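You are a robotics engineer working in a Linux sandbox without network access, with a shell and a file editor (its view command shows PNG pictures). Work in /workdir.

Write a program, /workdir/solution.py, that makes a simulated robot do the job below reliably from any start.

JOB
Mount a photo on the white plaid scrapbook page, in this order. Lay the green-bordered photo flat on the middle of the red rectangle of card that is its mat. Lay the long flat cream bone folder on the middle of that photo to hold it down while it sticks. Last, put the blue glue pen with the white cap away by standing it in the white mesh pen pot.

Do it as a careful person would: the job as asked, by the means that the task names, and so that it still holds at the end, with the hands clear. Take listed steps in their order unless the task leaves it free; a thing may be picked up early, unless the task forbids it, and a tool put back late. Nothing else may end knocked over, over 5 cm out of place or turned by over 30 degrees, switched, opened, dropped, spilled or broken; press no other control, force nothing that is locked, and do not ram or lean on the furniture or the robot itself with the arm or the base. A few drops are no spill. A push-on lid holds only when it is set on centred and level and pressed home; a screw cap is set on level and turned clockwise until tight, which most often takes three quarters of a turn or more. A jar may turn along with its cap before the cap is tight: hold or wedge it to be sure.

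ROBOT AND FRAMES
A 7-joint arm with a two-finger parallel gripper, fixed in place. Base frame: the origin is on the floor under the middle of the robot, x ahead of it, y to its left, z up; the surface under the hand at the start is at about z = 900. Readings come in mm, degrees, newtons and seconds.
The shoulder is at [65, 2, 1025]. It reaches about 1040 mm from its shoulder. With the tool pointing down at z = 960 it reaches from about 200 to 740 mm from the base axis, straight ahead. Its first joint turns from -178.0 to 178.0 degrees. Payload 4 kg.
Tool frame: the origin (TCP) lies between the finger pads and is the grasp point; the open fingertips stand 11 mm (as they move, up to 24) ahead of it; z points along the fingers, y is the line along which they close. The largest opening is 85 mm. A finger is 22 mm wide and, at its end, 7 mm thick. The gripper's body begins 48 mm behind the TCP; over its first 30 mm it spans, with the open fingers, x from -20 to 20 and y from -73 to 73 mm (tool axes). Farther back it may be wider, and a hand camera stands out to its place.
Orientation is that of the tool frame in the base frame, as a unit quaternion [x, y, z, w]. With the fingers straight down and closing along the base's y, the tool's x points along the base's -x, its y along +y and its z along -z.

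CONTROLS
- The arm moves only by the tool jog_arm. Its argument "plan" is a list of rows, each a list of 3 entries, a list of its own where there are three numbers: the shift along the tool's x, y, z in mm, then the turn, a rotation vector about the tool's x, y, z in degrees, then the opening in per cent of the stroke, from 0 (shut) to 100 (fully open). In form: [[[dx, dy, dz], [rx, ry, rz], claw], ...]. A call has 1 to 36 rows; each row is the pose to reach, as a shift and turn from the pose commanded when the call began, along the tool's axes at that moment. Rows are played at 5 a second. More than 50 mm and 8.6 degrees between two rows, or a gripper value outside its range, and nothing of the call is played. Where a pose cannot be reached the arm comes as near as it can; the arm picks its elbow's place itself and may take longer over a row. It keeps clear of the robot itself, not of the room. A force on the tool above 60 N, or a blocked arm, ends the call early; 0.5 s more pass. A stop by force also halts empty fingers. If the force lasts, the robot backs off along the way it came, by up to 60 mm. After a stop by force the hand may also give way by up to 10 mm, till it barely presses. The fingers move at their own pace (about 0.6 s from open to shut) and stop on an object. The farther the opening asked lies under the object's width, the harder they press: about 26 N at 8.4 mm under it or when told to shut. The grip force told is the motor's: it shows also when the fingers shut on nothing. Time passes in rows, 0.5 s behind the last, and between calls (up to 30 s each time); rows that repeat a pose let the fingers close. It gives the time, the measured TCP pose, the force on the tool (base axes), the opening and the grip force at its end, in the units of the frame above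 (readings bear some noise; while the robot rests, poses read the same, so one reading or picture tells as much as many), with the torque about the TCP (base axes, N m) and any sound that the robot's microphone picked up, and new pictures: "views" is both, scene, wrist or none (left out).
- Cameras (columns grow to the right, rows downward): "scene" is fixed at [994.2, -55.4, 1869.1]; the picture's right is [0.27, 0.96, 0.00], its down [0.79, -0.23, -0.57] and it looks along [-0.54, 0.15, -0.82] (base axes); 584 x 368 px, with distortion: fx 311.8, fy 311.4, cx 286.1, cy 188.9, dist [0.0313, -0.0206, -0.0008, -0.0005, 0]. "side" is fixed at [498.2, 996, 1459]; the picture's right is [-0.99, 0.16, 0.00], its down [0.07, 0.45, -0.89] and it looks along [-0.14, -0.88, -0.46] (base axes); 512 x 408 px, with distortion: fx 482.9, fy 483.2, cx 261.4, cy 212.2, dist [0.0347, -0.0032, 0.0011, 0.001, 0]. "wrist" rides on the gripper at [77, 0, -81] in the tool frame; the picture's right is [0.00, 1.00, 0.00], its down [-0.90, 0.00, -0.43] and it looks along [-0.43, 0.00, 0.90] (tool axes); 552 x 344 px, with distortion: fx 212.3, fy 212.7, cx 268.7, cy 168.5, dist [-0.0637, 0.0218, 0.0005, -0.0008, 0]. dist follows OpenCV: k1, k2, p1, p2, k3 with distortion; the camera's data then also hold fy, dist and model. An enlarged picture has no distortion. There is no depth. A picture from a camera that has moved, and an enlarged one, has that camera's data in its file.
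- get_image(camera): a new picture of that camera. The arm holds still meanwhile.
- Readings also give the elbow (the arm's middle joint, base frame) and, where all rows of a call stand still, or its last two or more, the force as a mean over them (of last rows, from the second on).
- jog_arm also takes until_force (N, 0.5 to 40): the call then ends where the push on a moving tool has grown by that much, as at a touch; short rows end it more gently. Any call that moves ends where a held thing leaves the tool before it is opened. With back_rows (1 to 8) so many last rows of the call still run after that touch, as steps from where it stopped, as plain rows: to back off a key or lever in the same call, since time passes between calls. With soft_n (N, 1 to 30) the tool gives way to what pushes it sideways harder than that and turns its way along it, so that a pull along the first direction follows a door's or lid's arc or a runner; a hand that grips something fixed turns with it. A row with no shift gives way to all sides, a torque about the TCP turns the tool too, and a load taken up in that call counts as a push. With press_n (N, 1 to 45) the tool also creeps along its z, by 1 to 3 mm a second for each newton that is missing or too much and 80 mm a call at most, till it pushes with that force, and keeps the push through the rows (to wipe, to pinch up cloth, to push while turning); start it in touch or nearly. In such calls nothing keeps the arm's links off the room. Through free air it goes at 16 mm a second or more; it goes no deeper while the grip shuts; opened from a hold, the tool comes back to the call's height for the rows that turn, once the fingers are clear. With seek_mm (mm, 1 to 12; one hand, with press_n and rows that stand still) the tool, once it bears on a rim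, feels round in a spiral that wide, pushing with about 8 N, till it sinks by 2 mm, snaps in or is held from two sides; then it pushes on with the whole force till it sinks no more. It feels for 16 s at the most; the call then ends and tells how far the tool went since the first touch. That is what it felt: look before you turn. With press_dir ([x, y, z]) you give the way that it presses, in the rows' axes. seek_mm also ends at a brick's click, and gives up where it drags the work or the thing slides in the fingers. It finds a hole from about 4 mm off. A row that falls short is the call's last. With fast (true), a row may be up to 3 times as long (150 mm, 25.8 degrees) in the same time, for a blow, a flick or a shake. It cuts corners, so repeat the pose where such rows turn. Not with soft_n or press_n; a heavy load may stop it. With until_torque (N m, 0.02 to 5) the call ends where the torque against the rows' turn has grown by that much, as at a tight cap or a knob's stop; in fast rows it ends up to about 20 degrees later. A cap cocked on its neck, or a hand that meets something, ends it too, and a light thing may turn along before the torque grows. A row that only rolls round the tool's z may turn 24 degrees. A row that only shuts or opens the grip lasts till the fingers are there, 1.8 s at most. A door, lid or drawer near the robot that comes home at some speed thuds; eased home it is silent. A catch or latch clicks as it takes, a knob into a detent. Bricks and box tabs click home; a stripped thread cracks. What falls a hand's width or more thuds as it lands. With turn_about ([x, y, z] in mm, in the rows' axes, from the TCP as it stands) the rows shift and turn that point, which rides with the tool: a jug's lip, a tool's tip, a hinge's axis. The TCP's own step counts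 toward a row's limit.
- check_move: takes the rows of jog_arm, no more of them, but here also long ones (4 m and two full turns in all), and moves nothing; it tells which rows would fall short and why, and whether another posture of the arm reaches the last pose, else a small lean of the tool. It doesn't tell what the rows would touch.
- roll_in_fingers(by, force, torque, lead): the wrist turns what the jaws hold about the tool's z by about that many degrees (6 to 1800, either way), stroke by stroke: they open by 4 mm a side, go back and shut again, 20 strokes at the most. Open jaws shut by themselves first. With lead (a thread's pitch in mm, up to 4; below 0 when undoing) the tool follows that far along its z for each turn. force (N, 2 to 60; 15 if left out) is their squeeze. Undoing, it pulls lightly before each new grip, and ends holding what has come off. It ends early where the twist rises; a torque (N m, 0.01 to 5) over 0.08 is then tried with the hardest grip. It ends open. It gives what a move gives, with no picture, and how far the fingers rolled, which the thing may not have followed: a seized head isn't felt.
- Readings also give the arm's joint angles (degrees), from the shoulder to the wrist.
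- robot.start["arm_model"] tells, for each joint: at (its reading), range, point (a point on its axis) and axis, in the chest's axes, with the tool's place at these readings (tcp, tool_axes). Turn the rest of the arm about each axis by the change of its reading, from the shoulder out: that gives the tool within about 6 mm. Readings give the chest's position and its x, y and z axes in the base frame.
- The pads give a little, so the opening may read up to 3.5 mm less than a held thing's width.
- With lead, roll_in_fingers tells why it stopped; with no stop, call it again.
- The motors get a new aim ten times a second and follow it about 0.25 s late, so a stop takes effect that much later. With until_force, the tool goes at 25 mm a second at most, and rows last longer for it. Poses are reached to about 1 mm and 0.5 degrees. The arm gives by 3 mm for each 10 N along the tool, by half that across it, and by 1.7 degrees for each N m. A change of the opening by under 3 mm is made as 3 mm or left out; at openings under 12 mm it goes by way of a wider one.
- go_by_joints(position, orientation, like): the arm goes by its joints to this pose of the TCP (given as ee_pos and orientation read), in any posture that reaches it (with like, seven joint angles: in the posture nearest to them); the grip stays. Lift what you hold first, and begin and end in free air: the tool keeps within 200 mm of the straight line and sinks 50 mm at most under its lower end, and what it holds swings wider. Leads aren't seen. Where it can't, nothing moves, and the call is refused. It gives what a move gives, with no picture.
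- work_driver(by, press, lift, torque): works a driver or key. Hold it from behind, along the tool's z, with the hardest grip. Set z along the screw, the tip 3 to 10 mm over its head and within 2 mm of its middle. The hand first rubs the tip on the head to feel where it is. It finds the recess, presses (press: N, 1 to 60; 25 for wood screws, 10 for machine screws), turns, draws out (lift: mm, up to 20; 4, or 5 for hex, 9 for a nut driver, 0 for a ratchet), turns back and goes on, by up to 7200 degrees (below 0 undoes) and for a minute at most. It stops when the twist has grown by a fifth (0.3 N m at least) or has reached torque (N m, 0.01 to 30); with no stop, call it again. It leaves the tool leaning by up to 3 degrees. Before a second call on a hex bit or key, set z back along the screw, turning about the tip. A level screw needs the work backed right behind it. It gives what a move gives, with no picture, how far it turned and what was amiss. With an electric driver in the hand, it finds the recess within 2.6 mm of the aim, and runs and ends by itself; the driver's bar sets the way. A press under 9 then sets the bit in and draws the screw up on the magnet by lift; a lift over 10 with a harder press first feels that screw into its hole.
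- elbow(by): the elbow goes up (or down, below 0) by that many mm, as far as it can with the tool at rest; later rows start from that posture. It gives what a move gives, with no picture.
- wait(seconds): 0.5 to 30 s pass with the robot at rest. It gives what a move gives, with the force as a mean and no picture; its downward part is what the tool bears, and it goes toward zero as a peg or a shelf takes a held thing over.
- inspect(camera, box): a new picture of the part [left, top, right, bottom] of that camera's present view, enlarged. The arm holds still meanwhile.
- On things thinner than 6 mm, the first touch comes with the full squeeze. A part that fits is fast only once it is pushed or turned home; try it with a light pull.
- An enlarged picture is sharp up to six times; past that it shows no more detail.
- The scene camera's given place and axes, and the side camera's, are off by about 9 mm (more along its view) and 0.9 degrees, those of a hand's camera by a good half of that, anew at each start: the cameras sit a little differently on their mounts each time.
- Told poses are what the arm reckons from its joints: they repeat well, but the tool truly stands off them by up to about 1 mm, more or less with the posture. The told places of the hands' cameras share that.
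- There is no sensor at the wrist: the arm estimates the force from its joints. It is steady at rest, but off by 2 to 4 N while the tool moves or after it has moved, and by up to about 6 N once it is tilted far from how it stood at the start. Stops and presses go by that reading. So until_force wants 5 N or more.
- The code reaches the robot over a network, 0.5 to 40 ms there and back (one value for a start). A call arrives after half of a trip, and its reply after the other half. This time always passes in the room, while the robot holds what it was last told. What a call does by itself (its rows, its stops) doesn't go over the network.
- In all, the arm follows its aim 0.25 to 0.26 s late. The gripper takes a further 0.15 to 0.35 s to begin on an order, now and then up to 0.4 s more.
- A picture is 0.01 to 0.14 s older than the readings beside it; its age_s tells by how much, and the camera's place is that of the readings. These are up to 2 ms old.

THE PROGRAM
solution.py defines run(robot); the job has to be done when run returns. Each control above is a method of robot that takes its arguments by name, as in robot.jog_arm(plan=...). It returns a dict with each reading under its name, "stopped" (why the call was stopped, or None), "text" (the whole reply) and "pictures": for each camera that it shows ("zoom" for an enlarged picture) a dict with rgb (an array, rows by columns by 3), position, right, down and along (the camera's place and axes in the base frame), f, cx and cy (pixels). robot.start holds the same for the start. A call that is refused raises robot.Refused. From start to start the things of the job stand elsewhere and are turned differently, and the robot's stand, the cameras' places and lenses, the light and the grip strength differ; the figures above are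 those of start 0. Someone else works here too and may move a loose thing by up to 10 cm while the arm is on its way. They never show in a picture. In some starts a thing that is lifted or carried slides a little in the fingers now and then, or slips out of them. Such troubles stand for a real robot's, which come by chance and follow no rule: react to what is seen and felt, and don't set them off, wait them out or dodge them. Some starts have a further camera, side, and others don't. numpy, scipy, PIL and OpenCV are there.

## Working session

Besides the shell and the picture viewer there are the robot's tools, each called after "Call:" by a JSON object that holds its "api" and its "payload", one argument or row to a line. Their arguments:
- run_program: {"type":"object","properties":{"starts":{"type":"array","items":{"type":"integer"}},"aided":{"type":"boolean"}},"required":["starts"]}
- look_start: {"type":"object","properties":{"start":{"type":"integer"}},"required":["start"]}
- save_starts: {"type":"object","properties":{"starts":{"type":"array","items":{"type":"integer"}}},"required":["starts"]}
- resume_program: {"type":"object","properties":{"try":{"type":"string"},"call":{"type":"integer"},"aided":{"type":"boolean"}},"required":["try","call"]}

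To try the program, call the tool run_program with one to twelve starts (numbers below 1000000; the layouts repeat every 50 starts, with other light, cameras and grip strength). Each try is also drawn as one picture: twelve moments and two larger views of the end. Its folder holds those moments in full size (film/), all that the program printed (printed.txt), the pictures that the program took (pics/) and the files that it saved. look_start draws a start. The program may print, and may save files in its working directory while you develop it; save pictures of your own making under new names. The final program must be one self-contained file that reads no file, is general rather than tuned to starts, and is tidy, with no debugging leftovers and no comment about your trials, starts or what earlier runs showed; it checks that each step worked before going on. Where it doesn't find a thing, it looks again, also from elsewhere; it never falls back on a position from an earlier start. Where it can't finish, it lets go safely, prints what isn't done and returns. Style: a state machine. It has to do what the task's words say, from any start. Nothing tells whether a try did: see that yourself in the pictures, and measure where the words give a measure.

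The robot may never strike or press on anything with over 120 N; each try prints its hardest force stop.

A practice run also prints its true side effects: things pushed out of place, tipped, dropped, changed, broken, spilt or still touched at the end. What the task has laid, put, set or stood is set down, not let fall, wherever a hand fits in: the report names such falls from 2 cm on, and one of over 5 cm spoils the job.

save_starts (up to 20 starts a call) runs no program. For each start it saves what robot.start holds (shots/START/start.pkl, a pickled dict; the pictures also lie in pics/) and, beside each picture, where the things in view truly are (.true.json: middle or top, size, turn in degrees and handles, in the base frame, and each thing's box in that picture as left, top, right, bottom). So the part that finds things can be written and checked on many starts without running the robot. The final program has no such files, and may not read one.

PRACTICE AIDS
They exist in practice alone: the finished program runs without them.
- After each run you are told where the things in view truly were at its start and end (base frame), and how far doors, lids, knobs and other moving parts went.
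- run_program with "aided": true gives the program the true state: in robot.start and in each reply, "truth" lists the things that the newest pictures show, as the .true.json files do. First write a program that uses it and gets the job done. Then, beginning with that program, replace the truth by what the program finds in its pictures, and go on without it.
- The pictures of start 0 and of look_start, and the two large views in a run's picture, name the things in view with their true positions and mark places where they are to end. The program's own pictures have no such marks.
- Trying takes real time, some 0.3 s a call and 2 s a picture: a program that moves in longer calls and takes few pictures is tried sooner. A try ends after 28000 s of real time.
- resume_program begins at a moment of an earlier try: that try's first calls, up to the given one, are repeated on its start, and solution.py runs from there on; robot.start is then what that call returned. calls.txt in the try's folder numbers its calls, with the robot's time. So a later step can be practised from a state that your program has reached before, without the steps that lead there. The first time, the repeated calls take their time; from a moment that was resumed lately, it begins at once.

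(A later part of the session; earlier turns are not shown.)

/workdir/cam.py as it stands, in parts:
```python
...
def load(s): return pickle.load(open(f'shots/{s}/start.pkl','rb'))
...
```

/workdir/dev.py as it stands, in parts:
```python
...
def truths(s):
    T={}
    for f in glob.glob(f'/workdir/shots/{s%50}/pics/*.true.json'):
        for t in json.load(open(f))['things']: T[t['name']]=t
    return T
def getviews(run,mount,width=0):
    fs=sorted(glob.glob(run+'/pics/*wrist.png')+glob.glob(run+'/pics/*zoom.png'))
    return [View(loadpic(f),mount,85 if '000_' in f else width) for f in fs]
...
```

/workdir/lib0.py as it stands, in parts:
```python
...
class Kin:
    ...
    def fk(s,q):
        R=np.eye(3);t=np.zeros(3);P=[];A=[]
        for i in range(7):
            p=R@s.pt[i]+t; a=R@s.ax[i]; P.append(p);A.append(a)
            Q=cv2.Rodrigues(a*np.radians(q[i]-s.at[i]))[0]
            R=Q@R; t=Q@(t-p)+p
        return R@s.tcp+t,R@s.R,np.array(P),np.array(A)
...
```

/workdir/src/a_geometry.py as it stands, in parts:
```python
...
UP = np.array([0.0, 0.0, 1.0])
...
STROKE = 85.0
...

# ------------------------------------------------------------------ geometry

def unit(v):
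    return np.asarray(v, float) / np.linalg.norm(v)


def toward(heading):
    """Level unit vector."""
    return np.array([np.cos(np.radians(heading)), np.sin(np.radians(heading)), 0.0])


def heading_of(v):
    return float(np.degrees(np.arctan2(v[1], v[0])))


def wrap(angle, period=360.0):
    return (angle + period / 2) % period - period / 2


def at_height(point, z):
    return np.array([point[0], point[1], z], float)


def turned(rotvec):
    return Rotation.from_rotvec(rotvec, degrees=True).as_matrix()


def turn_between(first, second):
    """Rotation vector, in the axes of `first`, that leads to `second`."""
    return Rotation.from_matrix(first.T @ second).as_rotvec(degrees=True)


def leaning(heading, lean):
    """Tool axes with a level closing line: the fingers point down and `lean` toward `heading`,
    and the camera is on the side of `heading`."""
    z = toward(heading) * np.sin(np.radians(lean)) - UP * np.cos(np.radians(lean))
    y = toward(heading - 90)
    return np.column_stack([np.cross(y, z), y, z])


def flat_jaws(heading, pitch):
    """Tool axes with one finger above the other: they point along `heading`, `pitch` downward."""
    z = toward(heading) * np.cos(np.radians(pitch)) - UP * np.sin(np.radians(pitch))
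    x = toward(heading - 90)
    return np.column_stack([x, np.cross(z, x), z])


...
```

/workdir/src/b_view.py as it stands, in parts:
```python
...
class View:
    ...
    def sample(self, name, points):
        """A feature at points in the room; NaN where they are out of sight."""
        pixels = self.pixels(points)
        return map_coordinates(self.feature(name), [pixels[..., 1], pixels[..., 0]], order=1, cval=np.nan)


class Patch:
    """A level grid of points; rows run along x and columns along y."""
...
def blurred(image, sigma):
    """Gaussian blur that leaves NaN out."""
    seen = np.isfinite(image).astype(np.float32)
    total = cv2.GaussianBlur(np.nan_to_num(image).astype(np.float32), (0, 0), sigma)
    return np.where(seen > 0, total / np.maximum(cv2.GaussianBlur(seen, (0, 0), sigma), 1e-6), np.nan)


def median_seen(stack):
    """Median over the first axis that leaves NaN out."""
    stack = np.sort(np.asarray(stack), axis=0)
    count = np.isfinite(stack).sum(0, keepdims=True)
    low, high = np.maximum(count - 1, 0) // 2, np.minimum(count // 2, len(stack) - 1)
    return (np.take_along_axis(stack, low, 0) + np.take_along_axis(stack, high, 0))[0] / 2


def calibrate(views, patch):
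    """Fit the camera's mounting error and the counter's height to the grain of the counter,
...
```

```bash
cd /workdir; for f in lib0.py e.py dev.py t.py t2.py cam.py mont.py; do echo "=== $f"; cat $f; done; ls runs
```

```text
=== lib0.py
import numpy as np, cv2, time
from scipy.spatial.transform import Rotation as Rot

def unit(v):
    v=np.asarray(v,float); return v/np.linalg.norm(v)
def frame(z,y):
    z=unit(z); y=np.asarray(y,float); y=unit(y-z*(y@z)); return np.column_stack([np.cross(y,z),y,z])
def hd(a): a=np.radians(a); return np.array([np.cos(a),np.sin(a),0.])
UP=np.array([0,0,1.])
def down(yaw=0): return frame(-UP,hd(yaw+90))
class Arm:
    def __init__(s,robot):
        s.r=robot; s.take(robot.start); s.claw=min(100,s.last['gripper_width']/0.85); s.verbose=True
    def take(s,rep):
        s.last=rep; s.p=np.array(rep['ee_pos'],float); s.R=Rot.from_quat(rep['orientation']).as_matrix(); return rep
    def rows(s,way,step=40,turn=7):
        out=[];p,R,c=s.p,s.R,s.claw
        for w in way:
            q=np.asarray(w[0],float); S=w[1]; d=w[2] if len(w)>2 and w[2] is not None else c
            rv=Rot.from_matrix(R.T@S).as_rotvec()
            n=int(max(1,np.ceil(np.linalg.norm(q-p)/step),np.ceil(np.degrees(np.linalg.norm(rv))/turn)))
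            for i in range(1,n+1):
                out.append((p+(q-p)*i/n,R@Rot.from_rotvec(rv*i/n).as_matrix(),d))
            p,R,c=q,S,d
        return out
    def plan(s,rows):
        return [[(s.R.T@(q-s.p)).tolist(),Rot.from_matrix(s.R.T@S).as_rotvec(degrees=True).tolist(),float(c)] for q,S,c in rows]
    def go(s,*way,step=40,turn=7,**kw):
        rows=s.rows(way,step,turn)
        while rows:
            part,rows=rows[:24],rows[24:]
            s.take(s.r.jog_arm(plan=s.plan(part),**kw)); s.claw=part[-1][2]
            if s.last['stopped']: break
        if s.verbose: s.show()
        return s.last
    def show(s):
        l=s.last; print('t',l['time_s'],'p',l['ee_pos'],'z',np.round(s.R[:,2],2),'F',l['contact_force'],'w',l['gripper_width'],l['grasp_force'],'q',np.round(l['joint angles']).astype(int).tolist(),'STOP '+str(l['stopped']) if l['stopped'] else '')
def truth(rep,name):
    for t in rep.get('truth',[]) or []:
        if t['name']==name: return t
def project(c,P):
    P=np.asarray(P,float); d=P-np.asarray(c['position'])
    z=d@np.asarray(c['along']); x=d@np.asarray(c['right'])/z; y=d@np.asarray(c['down'])/z
    k=c.get('dist')
    if k is not None:
        k1,k2,p1,p2,k3=k; r2=x*x+y*y; g=1+k1*r2+k2*r2**2+k3*r2**3
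        x,y=x*g+2*p1*x*y+p2*(r2+2*x*x), y*g+p1*(r2+2*y*y)+2*p2*x*y
    return np.stack([c['cx']+c['f']*x,c['cy']+c.get('fy',c['f'])*y],-1),z
def zoom(robot,cam,P,mm=150):
    c=robot.start['pictures'][cam]
    uv,z=project(c,P); h=mm*c['f']/z
    H,W=c['rgb'].shape[:2]
    b=[max(0,uv[0]-h*W/H),max(0,uv[1]-h),min(W,uv[0]+h*W/H),min(H,uv[1]+h)]
    return robot.inspect(camera=cam,box=[int(x) for x in b])
def level(head,pitch,sign=-1):
    z=hd(head)*np.cos(np.radians(pitch))-UP*np.sin(np.radians(pitch))
    return frame(z,hd(head)*np.sin(np.radians(pitch))*sign+UP*np.cos(np.radians(pitch))*sign)
def tp(r,n='green matted photo'):
    t=truth(r,n); print('   ',n,t and (t['centre'],t.get('own_corners'),t.get('top_z'),t.get('lies_open'),t.get('yaw'),t.get('tilt')))
class Kin:
    def __init__(s,start):
        m=start['arm_model']; s.at=np.array(m['at']); s.rng=np.array(m['range']); s.ax=np.array([unit(a) for a in m['axis']])
        o=np.array(start['chest position']); s.pt=np.array(m['point'])+o; s.tcp=np.array(m['tcp'])+o; s.R=np.array(m['tool_axes']).T
    def fk(s,q):
        R=np.eye(3);t=np.zeros(3);P=[];A=[]
        for i in range(7):
            p=R@s.pt[i]+t; a=R@s.ax[i]; P.append(p);A.append(a)
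            Q=cv2.Rodrigues(a*np.radians(q[i]-s.at[i]))[0]
            R=Q@R; t=Q@(t-p)+p
        return R@s.tcp+t,R@s.R,np.array(P),np.array(A)
    def ik(s,p,R,q0,free=(0,1,3,4,5,6)):
        q=np.array(q0,float); free=list(free)
        for _ in range(60):
            c,S,P,A=s.fk(q)
            e=np.r_[(p-c)/300,Rot.from_matrix(R@S.T).as_rotvec()]
            if np.linalg.norm(e)<1e-3: return q
            J=np.vstack([np.cross(A,c-P).T/300,A.T])[:,free]
            dq=np.degrees(J.T@np.linalg.solve(J@J.T+1e-4*np.eye(6),e)); q[free]+=dq*min(1,25/np.abs(dq).max())
            q=(q+180)%360-180
    def natural(s,p,R):
        w=p-310*R[:,2]; az=np.degrees(np.arctan2(w[1],w[0]-60)); best=None
        for j5,j6 in((0,60),(0,-40),(80,50),(-80,50)):
            q=s.ik(p,R,[az,20,0,100,j5,j6,0])
            if q is None: continue
            m=np.minimum(q-s.rng[:,0],s.rng[:,1]-q).min()
            if m>0 and (best is None or abs(q[4])<abs(best[4])): best=q
        return best
def swing(a,k,p,R):
    q=k.natural(np.asarray(p,float),R); print('like',None if q is None else np.round(q))
    a.take(a.r.go_by_joints(position=list(map(float,p)),orientation=Rot.from_matrix(R).as_quat().tolist(),like=q.tolist())); a.show()
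def lean(head,tilt,flip=1):
    z=hd(head)*np.sin(np.radians(tilt))-UP*np.cos(np.radians(tilt))
    return frame(z,hd(head+90)*flip)
=== e.py
def run(robot):
    a=Arm(robot); k=Kin(robot.start); a.verbose=False
    T={t['name']:t for t in robot.start['truth']}
    def see(**kw):
        r=robot.get_image(camera='wrist'); T.update({t['name']:t for t in r['truth']}); return r['pictures']['wrist']
    def wz(c,P,mm):
        uv,z=project(c,P); hh=mm*c['f']/z
        a.r.inspect(camera='wrist',box=[int(max(0,uv[0]-hh*1.6)),int(max(0,uv[1]-hh)),int(min(552,uv[0]+hh*1.6)),int(min(344,uv[1]+hh))])
    a.go((a.p,a.R,0))
    for p,R in [((300,-60,1200),lean(30,0,1)),((300,300,1200),lean(30,0,1)),((450,300,1180),lean(20,10,-1)),((500,-80,1180),lean(-10,20,-1))]:
        swing(a,k,p,R); see()
    print(robot.check_move(plan=[[[0,0,-900],[0,0,0],0]]))
    for n in ['red matted photo','green matted photo','bone folder','pen pot','glue pen']:
        P=np.array(T[n]['centre']); az=np.degrees(np.arctan2(P[1],P[0]-60))
        R=lean(az,25,-1); p=np.r_[P[:2],900]+[0,0,190]-35*hd(az)-20*hd(az)
        if k.natural(p,R) is None: R=lean(az,10,-1); p=np.r_[P[:2],1100]+20*hd(az)
        if k.natural(p,R) is None: print('none',n); continue
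        swing(a,k,p,R); c=see(); wz(c,P,95)
    print(a.last['gripper_width'])
=== dev.py
import glob,json,os,time,sys
src=''.join(open(f).read() for f in sorted(glob.glob('/workdir/src/*.py')))
exec(src)
from cam import loadpic
def truths(s):
    T={}
    for f in glob.glob(f'/workdir/shots/{s%50}/pics/*.true.json'):
        for t in json.load(open(f))['things']: T[t['name']]=t
    return T
def getviews(run,mount,width=0):
    fs=sorted(glob.glob(run+'/pics/*wrist.png')+glob.glob(run+'/pics/*zoom.png'))
    return [View(loadpic(f),mount,85 if '000_' in f else width) for f in fs]
def rgbo(v,pts):
    px=v.pixels(pts).astype(np.float32)
    return np.clip(cv2.remap(np.exp(v.logs)-12,px[...,0],px[...,1],cv2.INTER_LINEAR),0,255).astype(np.uint8)[...,::-1].copy()
=== t.py
from dev import *
def err(f,T,n):
    t=T[n]; c=np.array(t['centre'],float)
    if n=='glue pen': yaw=t['yaw']+90; c=c+5.5*toward(yaw)
    elif 'yaw' in t: yaw=t['yaw']
    else: yaw=heading_of(np.array(t['own_corners'][1])-t['own_corners'][0])
    per={'pen pot':1e-3,'glue pen':360,'bone folder':360}.get(n,180)
    return '%6.1f %6.1f %5.1f s%.2f'%(*(f.place-c)[:2],wrap(f.heading-yaw,per),f.support)
if __name__=='__main__':
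  for s in [1,2,4,5,7,10]:
    m=np.zeros(6); V=getviews(f'runs/008_start{s}',m); T=truths(s)
    r=calibrate(V[:5],Patch((150,-450),(620,650),900,1.5)); m[:]=r[0]; z=r[1]
    for i,n,S,dz in [(5,'red matted photo',MAT,3.4),(7,'green matted photo',PHOTO,.3),(9,'bone folder',FOLDER,0),(11,'pen pot',POT,0),(13,'glue pen',PEN,9)]:
        t=time.time(); P=Patch((130,-450),(880,650),z+dz,2.0)
        L=likely_places(S,V[:5],P,4); F=sorted([fit(S,V[:5],*l) for l in L],key=lambda f:-f.support); f=F[0]
        sec=[g.support for g in F if np.linalg.norm(g.place-f.place)>15]
        c=np.array(T[n]['centre'][:2])
        g=find(S,[V[i]],Patch(c-140,c+140,z+dz,2.0)); h=fit(S,[V[i+1]],g.place,g.heading)
        print(s,n[:9].ljust(9),err(f,T,n),'2nd %.2f'%max(sec+[0]),'|',err(g,T,n),'|',err(h,T,n),'%.1fs'%(time.time()-t))
=== t2.py
from dev import *
rows=[]
for s in [1,4,10]:
    m=np.zeros(6); V=getviews(f'runs/008_start{s}',m); T=truths(s)
    r=calibrate(V[:5],Patch((150,-450),(620,650),900,1.5)); m[:]=r[0]; z=r[1]
    P=Patch((60,-450),(620,650),z,2.0); G=P.points()
    f=lambda n: median_seen([blurred(v.sample(n,G),1.5) for v in V[:5]])
    rosy,tan=f('rosy'),f('tan')
    def tex(v):
        l=v.sample('light',G); return blurred(np.abs(blurred(l,0.7)-blurred(l,2.5)),2.0)
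    tx=median_seen([tex(v) for v in V[:5]])
    sh=lambda a,lo,hi: np.clip(np.nan_to_num((a-lo)/(hi-lo))*255,0,255).astype(np.uint8)
    rows.append(np.hstack([sh(rosy,-.1,.6),sh(tan,-.1,.6),sh(tx,0,.06)]))
cv2.imwrite('v/a.png',np.vstack(rows))
=== cam.py
import numpy as np,cv2,pickle,json,glob
def project(c,P):
    P=np.asarray(P,float); d=P-np.asarray(c['position'])
    z=d@np.asarray(c['along']); x=d@np.asarray(c['right'])/z; y=d@np.asarray(c['down'])/z
    k=c.get('dist'); 
    if k is not None:
        k1,k2,p1,p2,k3=k; r2=x*x+y*y; g=1+k1*r2+k2*r2**2+k3*r2**3
        x,y=x*g+2*p1*x*y+p2*(r2+2*x*x), y*g+p1*(r2+2*y*y)+2*p2*x*y
    return np.stack([c['cx']+c['f']*x,c['cy']+c.get('fy',c['f'])*y],-1),z
def ray(c,uv):
    uv=np.asarray(uv,float).reshape(-1,1,2)
    K=np.array([[c['f'],0,c['cx']],[0,c.get('fy',c['f']),c['cy']],[0,0,1]])
    n=cv2.undistortPoints(uv,K,np.asarray(c.get('dist',np.zeros(5)),float)).reshape(-1,2)
    return n[:,:1]*np.asarray(c['right'])+n[:,1:]*np.asarray(c['down'])+np.asarray(c['along'])
def onz(c,uv,z):
    r=ray(c,uv); p=np.asarray(c['position']); return p+r*((z-p[2])/r[:,2:])
def ortho(c,x0,x1,y0,y1,z=900,s=1.0):
    X,Y=np.meshgrid(np.arange(x0,x1,s),np.arange(y0,y1,s),indexing='ij')
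    uv,d=project(c,np.stack([X,Y,np.full_like(X,z,dtype=float)],-1))
    uv[d<10]=-10
    return cv2.remap(c['rgb'],uv[...,0].astype(np.float32),uv[...,1].astype(np.float32),cv2.INTER_LINEAR)
def load(s): return pickle.load(open(f'shots/{s}/start.pkl','rb'))
def loadpic(png):
    c=json.load(open(png[:-4]+'.json')); c['rgb']=cv2.imread(png)[...,::-1].copy(); return c
def tri(obs):
    A=np.zeros((3,3));b=np.zeros(3)
    for c,uv in obs:
        r=ray(c,uv)[0]; r/=np.linalg.norm(r); M=np.eye(3)-np.outer(r,r); A+=M; b+=M@np.asarray(c['position'])
    return np.linalg.solve(A,b)
=== mont.py
import sys,cv2,numpy as np
def mont(files,out,cols=2,scale=1.0):
    ims=[cv2.imread(f) for f in files]
    ims=[cv2.resize(i,None,fx=scale,fy=scale,interpolation=cv2.INTER_CUBIC if scale>1 else cv2.INTER_AREA) for i in ims]
    h=max(i.shape[0] for i in ims); w=max(i.shape[1] for i in ims)
    rows=(len(ims)+cols-1)//cols
    M=np.zeros((rows*h,cols*w,3),np.uint8)
    for k,i in enumerate(ims):
        M[k//cols*h:k//cols*h+i.shape[0],k%cols*w:k%cols*w+i.shape[1]]=i
        cv2.putText(M,files[k][-32:],(k%cols*w+3,k//cols*h+12),0,0.4,(0,255,255),1)
    cv2.imwrite(out,M)
if __name__=='__main__':
    mont(sys.argv[4:],sys.argv[1],int(sys.argv[2]),float(sys.argv[3]))
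003_start0
004_start0
005_start0
006_start0
007_start0
008_start1
008_start10
008_start2
008_start4
008_start5
008_start7
```

View /workdir/start0/pics/000_scene.png

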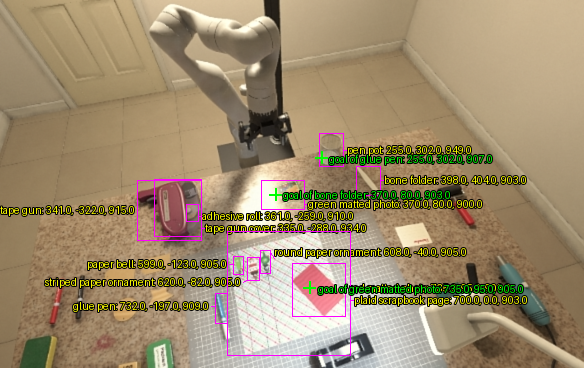

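View /workdir/start0/pics/000_side.png

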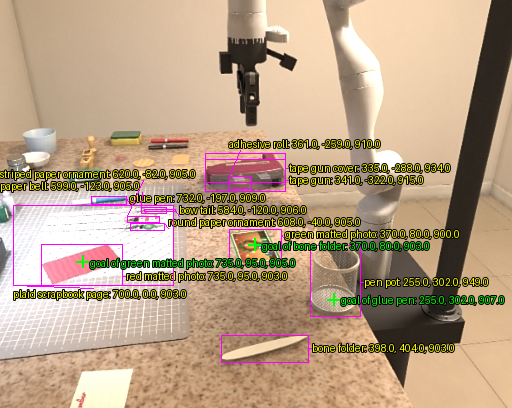

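```bash
cd /workdir; cat tab.py; python tab.py 2>&1 | head -60; python -c "
import json
d=json.load(open('shots/0/pics/000_scene.true.json'))
for t in d['things']: print(json.dumps(t)[:420])
"; nproc; free -g
```

```text
import json,pickle,sys,glob,os
import numpy as np
for s in sorted(int(x) for x in os.listdir('shots')):
    d=pickle.load(open(f'shots/{s}/start.pkl','rb'))
    T={}
    for f in glob.glob(f'shots/{s}/pics/*.true.json'):
        for t in json.load(open(f))['things']: T[t['name']]=t
    o=[s,len(d['pictures'])]
    for n in ['green matted photo','red matted photo','bone folder','glue pen','pen pot']:
        t=T.get(n)
        if not t: o.append('MISSING'); continue
        if 'own_corners' in t:
            c=np.array(t['own_corners']); a=c[1]-c[0]
            o.append((int(t['centre'][0]),int(t['centre'][1]),round(np.degrees(np.arctan2(a[1],a[0])))))
        else: o.append((int(t['centre'][0]),int(t['centre'][1]),int(t['yaw'])))
    w=d['pictures']['wrist']
    o.append(np.round(w['position']-np.array(d['ee_pos'])).astype(int).tolist()); o.append(round(np.degrees(np.arcsin(w['along'][0])))); o.append(round(w['f'])); o.append(w['rgb'].shape[:2])
    print(*o)
0 3 (370, 80, -86) (735, 95, 26) (398, 404, -169) (732, -197, -84) (255, 302, 65) [-77, 1, 81] 25 212 (344, 552)
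1 3 (320, 80, -86) (685, 95, 26) (333, 300, 88) (682, -197, -84) (238, 279, -77) [-77, 1, 81] 26 212 (344, 552)
2 3 (370, -20, -86) (735, -5, 26) (300, 239, -89) (732, -297, -84) (379, 295, -64) [-76, 0, 81] 26 212 (344, 552)
3 3 (320, -20, -86) (685, -5, 26) (303, 244, 47) (682, -297, -84) (239, 390, 104) [-77, -1, 81] 26 212 (344, 552)
4 3 (320, -20, -86) (685, -5, 26) (178, 34, -86) (682, -297, -84) (306, 186, -11) [-77, 1, 81] 26 212 (344, 552)
5 3 (370, 30, -86) (735, 45, 26) (265, 273, 40) (732, -247, -84) (431, 334, 162) [-78, 0, 81] 25 212 (344, 552)
6 3 (320, 30, -86) (685, 45, 26) (366, 301, 26) (682, -247, -84) (342, 496, -123) [-76, 0, 81] 25 212 (344, 552)
7 3 (320, 30, -86) (685, 45, 26) (232, 230, -29) (682, -247, -84) (213, 492, -171) [-77, -1, 81] 26 212 (344, 552)
8 3 (320, 30, -86) (685, 45, 26) (223, 197, 147) (682, -247, -84) (267, 422, -28) [-76, 0, 81] 25 212 (344, 552)
9 3 (320, 30, -86) (685, 45, 26) (285, 199, 23) (682, -247, -84) (248, 410, -122) [-76, 0, 81] 25 212 (344, 552)
10 3 (370, 180, -86) (735, 195, 26) (221, 440, -90) (732, -97, -84) (358, 509, 23) [-77, 0, 79] 25 212 (344, 552)
11 3 (320, 30, -86) (685, 45, 26) (225, 179, 75) (682, -247, -84) (233, 395, -117) [-76, 0, 81] 26 212 (344, 552)
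12 3 (370, 30, -86) (735, 45, 26) (267, 316, 92) (732, -247, -84) (358, 324, -49) [-76, -1, 81] 26 212 (344, 552)
13 3 (320, -20, -86) (685, -5, 26) (208, 99, 55) (682, -297, -84) (386, 257, -110) [-77, 0, 81] 26 212 (344, 552)
14 3 (370, 30, -86) (735, 45, 26) (397, 143, 14) (732, -247, -84) (251, 483, 156) [-77, 0, 81] 25 212 (344, 552)
15 3 (370, -20, -86) (735, -5, 26) (397, 71, 180) (732, -297, -84) (312, 247, -132) [-78, 0, 81] 25 212 (344, 552)
16 3 (320, -20, -86) (685, -5, 26) (239, 241, -95) (682, -297, -84) (357, 232, 144) [-77, 1, 81] 25 212 (344, 552)
17 3 (320, -20, -86) (685, -5, 26) (242, 104, 10) (682, -297, -84) (224, 294, -1) [-77, 0, 81] 25 212 (344, 552)
18 3 (320, 30, -86) (685, 45, 26) (376, 193, -100) (682, -247, -84) (343, 390, 23) [-76, 0, 81] 25 212 (344, 552)
19 3 (320, 30, -86) (685, 45, 26) (302, 162, 29) (682, -247, -84) (347, 422, -75) [-77, -1, 81] 26 212 (344, 552)
20 3 (320, 80, -86) (685, 95, 26) (254, 183, -170) (682, -197, -84) (293, 462, -31) [-77, 0, 81] 26 212 (344, 552)
21 3 (370, 30, -86) (735, 45, 26) (240, 268, -90) (732, -247, -84) (394, 224, -110) [-77, 0, 81] 25 212 (344, 552)
22 3 (320, 30, -86) (685, 45, 26) (253, 170, -133) (682, -247, -84) (358, 411, -95) [-76, 0, 79] 25 212 (344, 552)
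23 3 (370, -20, -86) (735, -5, 26) (400, 142, 1) (732, -297, -84) (259, 193, -71) [-76, 0, 81] 25 212 (344, 552)
24 3 (320, 80, -86) (685, 95, 26) (263, 301, -94) (682, -197, -84) (332, 507, -162) [-77, 0, 81] 26 212 (344, 552)
25 3 (320, 30, -86) (685, 45, 26) (284, 278, -19) (682, -247, -84) (229, 416, 42) [-77, -1, 81] 26 212 (344, 552)
26 3 (320, -20, -86) (685, -5, 26) (384, 162, 127) (682, -297, -84) (274, 352, -114) [-77, 0, 81] 25 212 (344, 552)
27 3 (320, -20, -86) (685, -5, 26) (389, 91, 18) (682, -297, -84) (240, 374, 131) [-76, 0, 81] 26 212 (344, 552)
28 3 (320, 30, -86) (685, 45, 26) (185, 208, -103) (682, -247, -84) (322, 462, 152) [-77, -1, 81] 26 212 (344, 552)
29 3 (320, 30, -86) (685, 45, 26) (227, 357, 123) (682, -247, -84) (356, 296, 172) [-78, 0, 81] 25 212 (344, 552)
30 3 (320, 80, -86) (685, 95, 26) (221, 107, 96) (682, -197, -84) (258, 374, -86) [-77, 1, 81] 26 212 (344, 552)
31 3 (320, -20, -86) (685, -5, 26) (240, 202, -24) (682, -297, -84) (365, 433, -76) [-78, 0, 81] 26 212 (344, 552)
32 3 (320, 30, -86) (685, 45, 26) (307, 264, -49) (682, -247, -84) (276, 453, 76) [-76, 0, 81] 25 212 (344, 552)
33 3 (320, 30, -86) (685, 45, 26) (281, 193, 152) (682, -247, -84) (311, 453, -2) [-80, 1, 80] 26 212 (344, 552)
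34 3 (370, 30, -86) (735, 45, 26) (278, 113, -110) (732, -247, -84) (276, 304, -34) [-78, 0, 81] 26 212 (344, 552)
35 3 (370, 30, -86) (735, 45, 26) (322, 311, 157) (732, -247, -84) (406, 529, 60) [-77, 0, 81] 26 212 (344, 552)
36 3 (320, -20, -86) (685, -5, 26) (406, 353, -20) (682, -297, -84) (391, 479, 102) [-77, 0, 81] 25 212 (344, 552)
37 3 (370, 30, -86) (735, 45, 26) (233, 194, 91) (732, -247, -84) (331, 511, 140) [-77, 0, 81] 26 212 (344, 552)
38 3 (320, 80, -86) (685, 95, 26) (233, 138, 76) (682, -197, -84) (293, 506, 59) [-78, 0, 81] 25 212 (344, 552)
39 3 (320, 30, -86) (685, 45, 26) (411, 176, -63) (682, -247, -84) (262, 507, 114) [-76, 1, 81] 25 212 (344, 552)
{"name": "green matted photo", "centre": [370.0, 80.0, 900.0], "corners": [[419.0, 13.0, 900.0], [410.0, 153.0, 900.0], [321.0, 147.0, 900.0], [330.0, 7.0, 900.0]], "top_z": 900.0, "own_corners": [[321.0, 147.0, 900.0], [330.0, 7.0, 900.0], [419.0, 13.0, 900.0], [410.0, 153.0, 900.0]], "lies_open": 1.0, "box": [261, 180, 304, 209]}
{"name": "red matted photo", "centre": [735.0, 95.0, 903.0], "corners": [[817.0, 86.0, 903.0], [778.0, 166.0, 903.0], [652.0, 104.0, 903.0], [692.0, 24.0, 903.0]], "top_z": 903.0, "own_corners": [[692.0, 24.0, 903.0], [817.0, 86.0, 903.0], [778.0, 166.0, 903.0], [652.0, 104.0, 903.0]], "lies_open": 1.0, "box": [292, 263, 345, 316]}
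{"name": "bone folder", "centre": [398.0, 404.0, 903.0], "size": [150.0, 22.0, 6.0], "yaw": -169.0, "tilt": 0, "foot_top_z": [900.0, 906.0], "box": [356, 166, 380, 195]}
{"name": "glue pen", "centre": [732.0, -197.0, 909.0], "size": [14.0, 13.0, 121.0], "yaw": -84.0, "tilt": 90, "foot_top_z": [902.0, 916.0], "box": [215, 293, 227, 323]}
{"name": "pen pot", "centre": [255.0, 302.0, 949.0], "size": [80.0, 80.0, 98.0], "yaw": 65.0, "tilt": 0, "foot_top_z": [900.0, 998.0], "box": [319, 133, 343, 166]}
{"name": "round paper ornament", "centre": [608.0, -40.0, 905.0], "size": [80.0, 31.0, 4.0], "yaw": 0.0, "tilt": 0, "foot_top_z": [903.0, 907.0], "box": [260, 250, 270, 273]}
{"name": "bow tail", "centre": [584.0, -120.0, 906.0], "corners": [[623.0, -124.0, 905.0], [623.0, -124.0, 905.0], [545.0, -124.0, 904.0], [545.0, -124.0, 904.0]], "top_z": 907.0}
{"name": "paper bell", "centre": [599.0, -123.0, 905.0], "size": [57.0, 31.0, 4.0], "yaw": 0.0, "tilt": 0, "foot_top_z": [903.0, 907.0], "box": [233, 256, 243, 274]}
{"name": "striped paper ornament", "centre": [620.0, -82.0, 905.0], "size": [77.0, 36.0, 4.0], "yaw": 1.0, "tilt": 0, "foot_top_z": [903.0, 907.0], "box": [247, 257, 259, 280]}
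{"name": "bow tail", "centre": [625.0, -102.0, 904.0], "corners": [[646.0, -101.0, 904.0], [653.0, -84.0, 904.0], [588.0, -105.0, 904.0], [588.0, -105.0, 904.0]], "top_z": 904.0}
{"name": "adhesive roll", "centre": [361.0, -259.0, 910.0], "size": [62.0, 62.0, 13.0], "yaw": 0.0, "tilt": 0, "foot_top_z": [904.0, 916.0], "box": [186, 204, 198, 221]}
{"name": "tape gun cover", "centre": [335.0, -288.0, 934.0], "handles": [[329.0, -364.0, 934.0]], "moves": "turns", "axis": [-1.0, -0.04, 0.0], "pivot": [294.0, -219.0, 933.0], "now": -0.0, "shut_open": [0.0, 120.0], "box": [154, 179, 201, 236]}
{"name": "plaid scrapbook page", "centre": [700.0, 0.0, 903.0], "corners": [[852.0, -153.0, 903.0], [852.0, 152.0, 903.0], [548.0, 152.0, 903.0], [547.0, -152.0, 903.0]], "top_z": 903.0, "own_corners": [[547.0, -152.0, 903.0], [852.0, -153.0, 903.0], [852.0, 152.0, 903.0], [548.0, 152.0, 903.0]], "lies_open": 1.0, "box": [227, 231, 350, 355]}
{"name": "tape gun", "centre": [341.0, -322.0, 915.0], "size": [228.0, 211.0, 31.0], "yaw": 0.0, "tilt": 0, "foot_top_z": [900.0, 931.0], "box": [137, 180, 201, 240]}
2
               total        used        free      shared  buff/cache   available
Mem:               3           0           3           0           0           3
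Swap:              0           0           0
```

```bash
cd /workdir; ls runs/008_start4/pics | head -40; python mont.py v/a.png 3 0.9 $(ls runs/008_start4/pics/*wrist.png | head -9)
```

```text
000_scene.json
000_scene.png
000_side.json
000_side.png
000_wrist.json
000_wrist.png
003_wrist.json
003_wrist.png
006_wrist.json
006_wrist.png
009_wrist.json
009_wrist.png
011_wrist.json
011_wrist.png
014_wrist.json
014_wrist.png
015_zoom.json
015_zoom.png
018_wrist.json
018_wrist.png
019_zoom.json
019_zoom.png
021_wrist.json
021_wrist.png
022_zoom.json
022_zoom.png
024_wrist.json
024_wrist.png
025_zoom.json
025_zoom.png
028_wrist.json
028_wrist.png
029_zoom.json
029_zoom.png
```

View /workdir/v/a.png

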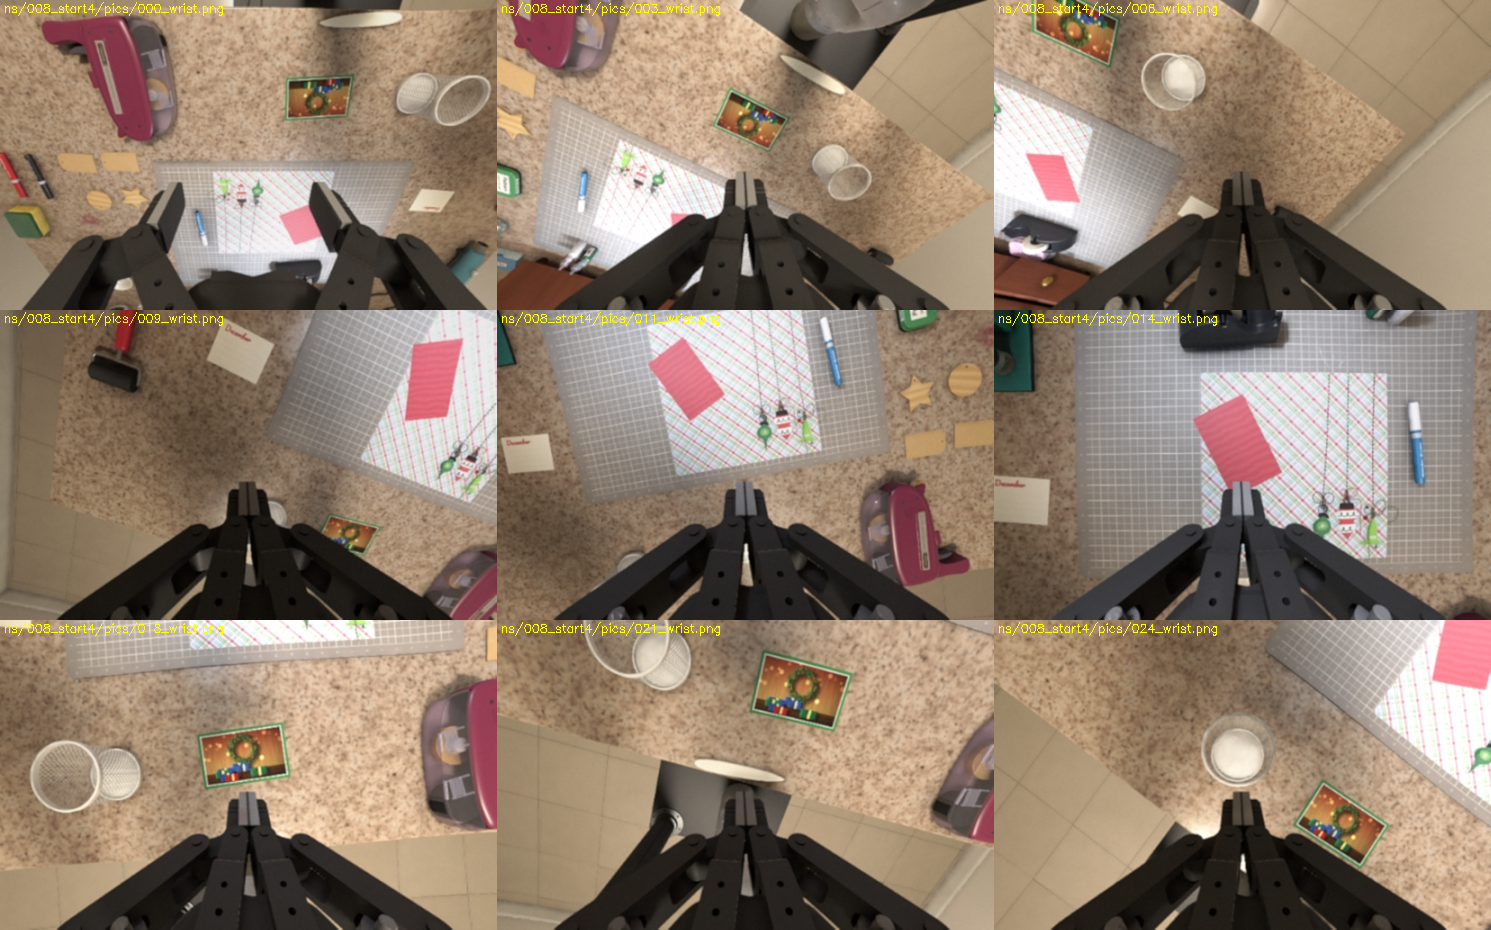

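```bash
cd /workdir
python - <<'E'
from lib0 import *
from cam import load
np.set_printoptions(precision=3,suppress=True)
for s in (0,7):
    st=load(s); k=Kin(st)
    p,R,P,A=k.fk(np.zeros(7))
    print(p);print(R);print(P);print(A);print(k.rng.T, st['chest position'], st['joint angles'])
print(st.keys())
E
```

```text
[  59.938    1.544 2069.532]
[[-1. -0.  0.]
 [ 0. -1. -0.]
 [ 0. -0.  1.]]
[[  60.       0.1    896.5  ]
 [  59.959   -5.285 1024.9  ]
 [  59.989  -11.627 1235.251]
 [  59.966   -5.26  1445.605]
 [  59.906    1.141 1654.095]
 [  59.946    1.373 1760.031]
 [  59.937    1.503 1927.531]]
[[ 0.  0.  1.]
 [ 0.  1.  0.]
 [-0.  0. -1.]
 [ 0.  1. -0.]
 [-0.  0. -1.]
 [ 0.  1.  0.]
 [-0.  0. -1.]]
[[-175. -126. -175.    2. -175. -117. -175.]
 [ 175.  126.  175.  145.  175.  117.  175.]] [-0.0, 0.1, 1024.9] [112.2, -22.2, 73.4, 81.0, 21.9, 104.6, 145.5]
[  60.015    1.318 2069.446]
[[-1.  0.  0.]
 [-0. -1. -0.]
 [ 0. -0.  1.]]
[[  59.9      0.     896.4  ]
 [  59.924   -5.367 1024.8  ]
 [  59.959  -11.718 1235.154]
 [  60.001   -5.435 1445.589]
 [  60.099    1.007 1654.01 ]
 [  60.103    1.115 1759.946]
 [  60.069    1.321 1927.346]]
[[ 0.  0.  1.]
 [ 0.  1.  0.]
 [-0. -0. -1.]
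 [ 0.  1. -0.]
 [-0.  0. -1.]
 [ 0.  1.  0.]
 [-0.  0. -1.]]
[[-175. -126. -175.    2. -175. -117. -175.]
 [ 175.  126.  175.  145.  175.  117.  175.]] [-0.1, -0.0, 1024.8] [116.3, -19.5, 75.5, 80.9, 19.4, 103.4, 143.1]
dict_keys(['stopped', 'text', 'time_s', 'ee_pos', 'orientation', 'contact_force', 'ft_torque', 'gripper_width', 'grasp_force', 'joint angles', 'elbow', 'chest position', 'chest axes', 'pictures', 'arm_model'])
```

```bash
cd /workdir; cat > src/e_arm.py <<'E'


# ------------------------------------------------------------------ the arm

class Setback(Exception):
    """A step didn't go as planned."""


class Linkage:
    """Closed-form joint angles, with the elbow above the line from the shoulder to the wrist."""

    def __init__(self, start):
        model = start["arm_model"]
        points = np.vstack([model["point"], model["tcp"]]) + start["chest position"]
        self.shoulder = at_height(points[0], points[1, 2])
        self.upper, self.fore, self.hand = np.linalg.norm(np.diff(points[1::2], axis=0), axis=1)
        self.limits = np.array(model["range"], float)
        self.limits[3] = 15, self.limits[3, 1] + 4      # a straight elbow has no reach to spare

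    def wrist(self, pose):
        """The middle of the wrist, from the shoulder."""
        return pose.place - self.hand * pose.axes[:, 2] - self.shoulder

    def postures(self, pose):
        """The two sets of joint angles, with the wrist bent either way."""
        way = self.wrist(pose)
        span = np.linalg.norm(way)
        elbow = np.arccos(np.clip((span ** 2 - self.upper ** 2 - self.fore ** 2) / (2 * self.upper * self.fore), -1, 1))
        lift = np.arccos(way[2] / span) - np.arctan2(self.fore * np.sin(elbow), self.upper + self.fore * np.cos(elbow))
        arm = [heading_of(way), np.degrees(lift), 0.0, np.degrees(elbow)]
        rest = (turned(arm[0] * UP) @ turned([0, arm[1] + arm[3], 0])).T @ pose.axes @ turned(180 * UP)
        twist, bend, roll = heading_of(rest[:, 2]), np.degrees(np.arccos(np.clip(rest[2, 2], -1, 1))), heading_of(-rest[2])
        return [np.r_[arm, -twist, bend, roll], np.r_[arm, wrap(180 - twist), -bend, wrap(180 + roll)]]

    def margin(self, joints):
        """Degrees left to the nearest joint limit."""
        return float(min((joints - self.limits[:, 0]).min(), (self.limits[:, 1] - joints).min()))

    def follow(self, poses, joints):
        """The least margin on the way through the poses, starting out from these joint angles."""
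        least = np.inf
        for pose in poses:
            joints = joints + min((wrap(other - joints) for other in self.postures(pose)), key=np.linalg.norm)
            least = min(least, self.margin(joints))
        return least

    def best_posture(self, poses):
        """(margin, joint angles at the first pose) for the way through the poses."""
        options = [(self.follow(poses, joints), joints) for joints in self.postures(poses[0])]
        return max(options, key=lambda option: min(option[0], 15) - abs(option[1][4]) / 100)

    def sweep(self, start, goal, long_way=False):
        """Poses from start to goal that lead the wrist round the shoulder rather than past it."""
        quat = Rotation.from_matrix(goal.axes @ start.axes.T).as_quat()
        yaw = wrap(2 * np.degrees(np.arctan2(quat[2], quat[3])))
        tilt = Rotation.from_matrix(turned(-yaw * UP) @ goal.axes @ start.axes.T).as_rotvec(degrees=True)
        yaw -= long_way * np.copysign(360, yaw)
        ends = np.array([(np.hypot(*way[:2]), heading_of(way)) for way in map(self.wrist, (start, goal))])
        poses = []
        for share in np.linspace(0, 1, 13):
            axes = turned(share * yaw * UP) @ turned(share * tilt) @ start.axes
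            radius, azimuth = ends[0] + share * (ends[1] - ends[0])
            place = self.shoulder + radius * toward(azimuth) + self.hand * axes[:, 2]
            poses.append(Pose(at_height(place, start.place[2] + share * (goal.place[2] - start.place[2])), axes))
        return poses


class Arm:
    """Moves given in the base frame, each checked for arrival."""

    def __init__(self, robot):
        self.robot = robot
        self.linkage = Linkage(robot.start)
        self._take(robot.start)
        self.claw = min(100.0, 100 * self.width / STROKE)

    def _take(self, reply):
        self.pose = Pose(np.array(reply["ee_pos"], float), Rotation.from_quat(reply["orientation"]).as_matrix())
        self.joints = np.array(reply["joint angles"], float)
        self.width = reply["gripper_width"]
        self.force = np.array(reply["contact_force"], float)
        return reply["stopped"]

    def _rows(self, poses, step, turn):
        rows, last = [], self.pose
        for pose in poses:
            shift, spin = pose.place - last.place, turn_between(last.axes, pose.axes)
            count = int(max(np.linalg.norm(shift) / step, np.linalg.norm(spin) / turn)) + 1
            rows += [Pose(last.place + share * shift, last.axes @ turned(share * spin))
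                     for share in np.arange(1, count + 1) / count]
            last = pose
        return rows

    def _play(self, rows, **options):
        place, axes = self.pose
        plan = [[(axes.T @ (row.place - place)).tolist(), turn_between(axes, row.axes).tolist(), self.claw]
                for row in rows]
        return self._take(self.robot.jog_arm(plan=plan, **options))

    def go(self, *poses, step=35.0, turn=7.0, **options):
        """Move through the poses in straight lines."""
        rows = self._rows(poses, step, turn)
        for first in range(0, len(rows), 36):
            part = rows[first:first + 36]
            stopped = self._play(part, **options)
            if stopped:
                raise Setback(stopped)
            if not alike(self.pose, part[-1], 8.0, 4.0):
                raise Setback("the arm fell short of its goal")

    def touch(self, depth, step=2.0):
        """Sink until something bears the tool; says whether anything did within the depth."""
        rows = self._rows([raised(self.pose, -depth)], step, 7.0)
        return any(self._play(rows[first:first + 36], until_force=6.0) for first in range(0, len(rows), 36))

    def grip(self, width):
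        """Drive the fingers to this opening."""
        self.claw = 100.0 * width / STROKE
        self._play([self.pose] * 2)

    def swing(self, pose, joints=None):
        """Go by the joints, well above everything, which also brings the elbow back up."""
        if joints is None:
            joints = self.linkage.best_posture([pose])[1]
        quat = Rotation.from_matrix(pose.axes).as_quat()
        stopped = self._take(self.robot.go_by_joints(position=pose.place.tolist(), orientation=quat.tolist(),
                                                     like=joints.tolist()))
        if stopped:
            raise Setback(stopped)
E
python - <<'E'
import re
s=open('/workdir/src/a_geometry.py').read()
s=s.replace('''def leaning(heading, lean):''','''def raised(pose, rise):
    return Pose(pose.place + rise * UP, pose.axes)


def withdrawn(pose, distance):
    """The pose, drawn back along the fingers."""
    return Pose(pose.place - distance * pose.axes[:, 2], pose.axes)


def alike(first, second, distance, angle):
    return (np.linalg.norm(first.place - second.place) < distance
            and np.linalg.norm(turn_between(first.axes, second.axes)) < angle)


def carried(pose, source, target):
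    """Where a pose that is tied to a thing comes to when the thing goes from source to target."""
    spin = target.axes @ source.axes.T
    return Pose(target.place + spin @ (pose.place - source.place), spin @ pose.axes)


def leaning(heading, lean):''')
s=s.replace('''# ------------------------------------------------------------------ geometry
''','''# ------------------------------------------------------------------ geometry

Pose = namedtuple("Pose", "place axes")

''')
s=s.replace('''    return Rotation.from_rotvec(rotvec, degrees=True).as_matrix()''','''    return cv2.Rodrigues(np.radians(np.asarray(rotvec, float)))[0]''')
open('/workdir/src/a_geometry.py','w').write(s)
E
python - <<'E'
from dev import *
from cam import load
import lib0
st=load(0); L=Linkage(st); k=lib0.Kin(st)
print(L.shoulder,L.upper,L.fore,L.hand)
for p in [Pose(np.array([300,-150,1130.]),leaning(-90,0)),Pose(np.array([660,60,930.]),flat_jaws(26,33)),Pose(np.array([128,-130,901.]),flat_jaws(30,0)),Pose(np.array([300,300,1200.]),leaning(210,0)),Pose(np.array([300,300,1020.]),leaning(270,-52))]:
    for q in L.postures(p):
        c,S,_,_=k.fk(q); print(np.round(q),np.round(c-p.place),np.round(turn_between(S,p.axes),1),round(L.margin(q)))
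t=time.time()
for i in range(100): L.best_posture(L.sweep(p,Pose(np.array([700,60,930.]),leaning(26,15))))
print(time.time()-t)
E
```

```text
[6.0000e+01 1.0000e-01 1.0249e+03] 420.7736089632999 314.4950556050127 309.5009854588512
[-32.  -4.   0.  95.  -0.  89. -58.] [ 1.  1. -0.] [ 0. -0. -0.] 28
[ -32.   -4.    0.   95. -180.  -89.  122.] [0. 1. 0.] [ 0. -0. -0.] -5
[  -8.   33.    0.  120. -128.   37.   65.] [0. 1. 0.] [ 0. -0.  0.] 29
[  -8.   33.    0.  120.   52.  -37. -115.] [-0.  1. -0.] [ 0. -0. -0.] 29
[-125.   63.    0.  122.  -25.   85.   92.] [ 1. -1.  0.] [ 0.  0. -0.] 27
[-125.   63.    0.  122.  155.  -85.  -88.] [ 1. -0.  0.] [ 0.  0. -0.] 20
[ 51.  11.   0.  66.  -0. 103. 159.] [-1.  1. -0.] [-0.  0. -0.] 14
[  51.   11.    0.   66. -180. -103.  -21.] [-1.  0.  0.] [-0.  0. -0.] -5
[ 13.   5.   0. 133. -70.  55. -53.] [0. 1. 0.] [-0. -0. -0.] 16
[ 13.   5.   0. 133. 110. -55. 127.] [-0.  1. -0.] [-0. -0. -0.] 16
0.5411593914031982
```

```bash
cd /workdir; cat > src/d_counter.py <<'E'


# ------------------------------------------------------------------ the counter

def find_edge(views, z):
    """The x of the counter's near edge, where the grain of the stone gives way to the floor."""
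    patch = Patch((40, -330), (360, 330), z, 1.0)
    grid = patch.points()
    grains, steps = [], []
    for view in views:
        maps = [view.sample(name, grid) for name in ("light", "rosy", "tan")]
        grain = np.abs(blurred(maps[0], 1.2) - blurred(maps[0], 4))
        step = sum(weight * np.abs(np.gradient(blurred(cv2.blur(image, (25, 1)), 1.2), axis=0))
                   for weight, image in zip((1, 4, 4), maps))
        grains.append(grain)
        steps.append(step)
    grain = np.nan_to_num(median_seen(np.hstack(grains).T))
    rise = np.convolve(grain, np.repeat([1, -1], 40), "valid")
    rough = int(rise.argmax()) + 40
    step = np.nan_to_num(median_seen(np.hstack(steps).T))
    return float(patch.xs[rough - 10 + step[rough - 10:rough + 11].argmax()])


class FreeSpace:
    """How far each place on the counter is from anything that differs from the bare stone."""

    def __init__(self, views, z, edge, ignored):
        """The newest view of a place counts; `ignored` are the corners of a thing to leave out."""
        self.patch = Patch((edge - 120, -450), (edge + 480, 650), z, 3.0)
        grid = self.patch.points()
        near = (grid[..., 0] > edge + 10) & (grid[..., 0] < edge + 300)
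        oddness = np.full(near.shape, np.inf)
        for view in views:
            tints = np.stack([blurred(view.sample(name, grid), 1.3) for name in ("rosy", "tan")], -1)
            seen = np.isfinite(tints).all(-1) & (np.linalg.norm(grid - view.told_place, axis=-1) < 520)
            if (seen & near).sum() > 3000:
                oddness[seen] = np.linalg.norm(tints - np.median(tints[seen & near], axis=0), axis=-1)[seen]
        self.oddness = oddness
        taken = ((oddness > 0.11) & (grid[..., 0] > edge + 6)).astype(np.uint8)
        if ignored is not None:
            cv2.fillConvexPoly(taken, np.column_stack(self._cells(ignored)[::-1]).astype(np.int32), 0)
        taken = cv2.morphologyEx(taken, cv2.MORPH_OPEN, np.ones((3, 3), np.uint8))
        self.gaps = self.patch.step * (cv2.distanceTransform(1 - taken, cv2.DIST_L2, 5)
                                       - cv2.distanceTransform(taken, cv2.DIST_L2, 5))

    def _cells(self, points):
        return [np.clip(np.rint((points[..., i] - along[0]) / self.patch.step), 0, len(along) - 1).astype(int)
                for i, along in enumerate((self.patch.xs, self.patch.ys))]

    def gap(self, points):
        """Below zero inside a thing."""
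        rows, cols = self._cells(points)
        return self.gaps[rows, cols]
E
cat > t2.py <<'E'
from dev import *
rows=[]
for s in [1,2,4,5,7,10]:
    m=np.zeros(6); V=getviews(f'runs/008_start{s}',m); T=truths(s)
    r=calibrate(V[:5],Patch((150,-450),(620,650),900,1.5)); m[:]=r[0]; z=r[1]
    t=time.time(); e=find_edge(V[:5],z); print(s,e,T['green matted photo']['centre'][0]-170,time.time()-t)
    F=FreeSpace(V[:5]+[V[7]],z,e,None)
    sh=lambda a,lo,hi: np.clip(np.nan_to_num((a-lo)/(hi-lo))*255,0,255).astype(np.uint8)
    rows.append(np.hstack([sh(F.oddness,0,.25),sh(F.gaps,-1,60)]))
cv2.imwrite('v/a.png',np.hstack([np.vstack(rows[:3]),np.vstack(rows[3:])]))
E
python t2.py
```

```text
1 146.0 150.0 0.6876888275146484
2 195.0 200.0 0.5747730731964111
4 160.0 150.0 0.538093090057373
5 210.0 200.0 0.37122225761413574
7 145.0 150.0 0.4110114574432373
10 193.0 200.0 0.3832831382751465/workdir/t2.py:8: RuntimeWarning: overflow encountered in multiply
  sh=lambda a,lo,hi: np.clip(np.nan_to_num((a-lo)/(hi-lo))*255,0,255).astype(np.uint8)
```

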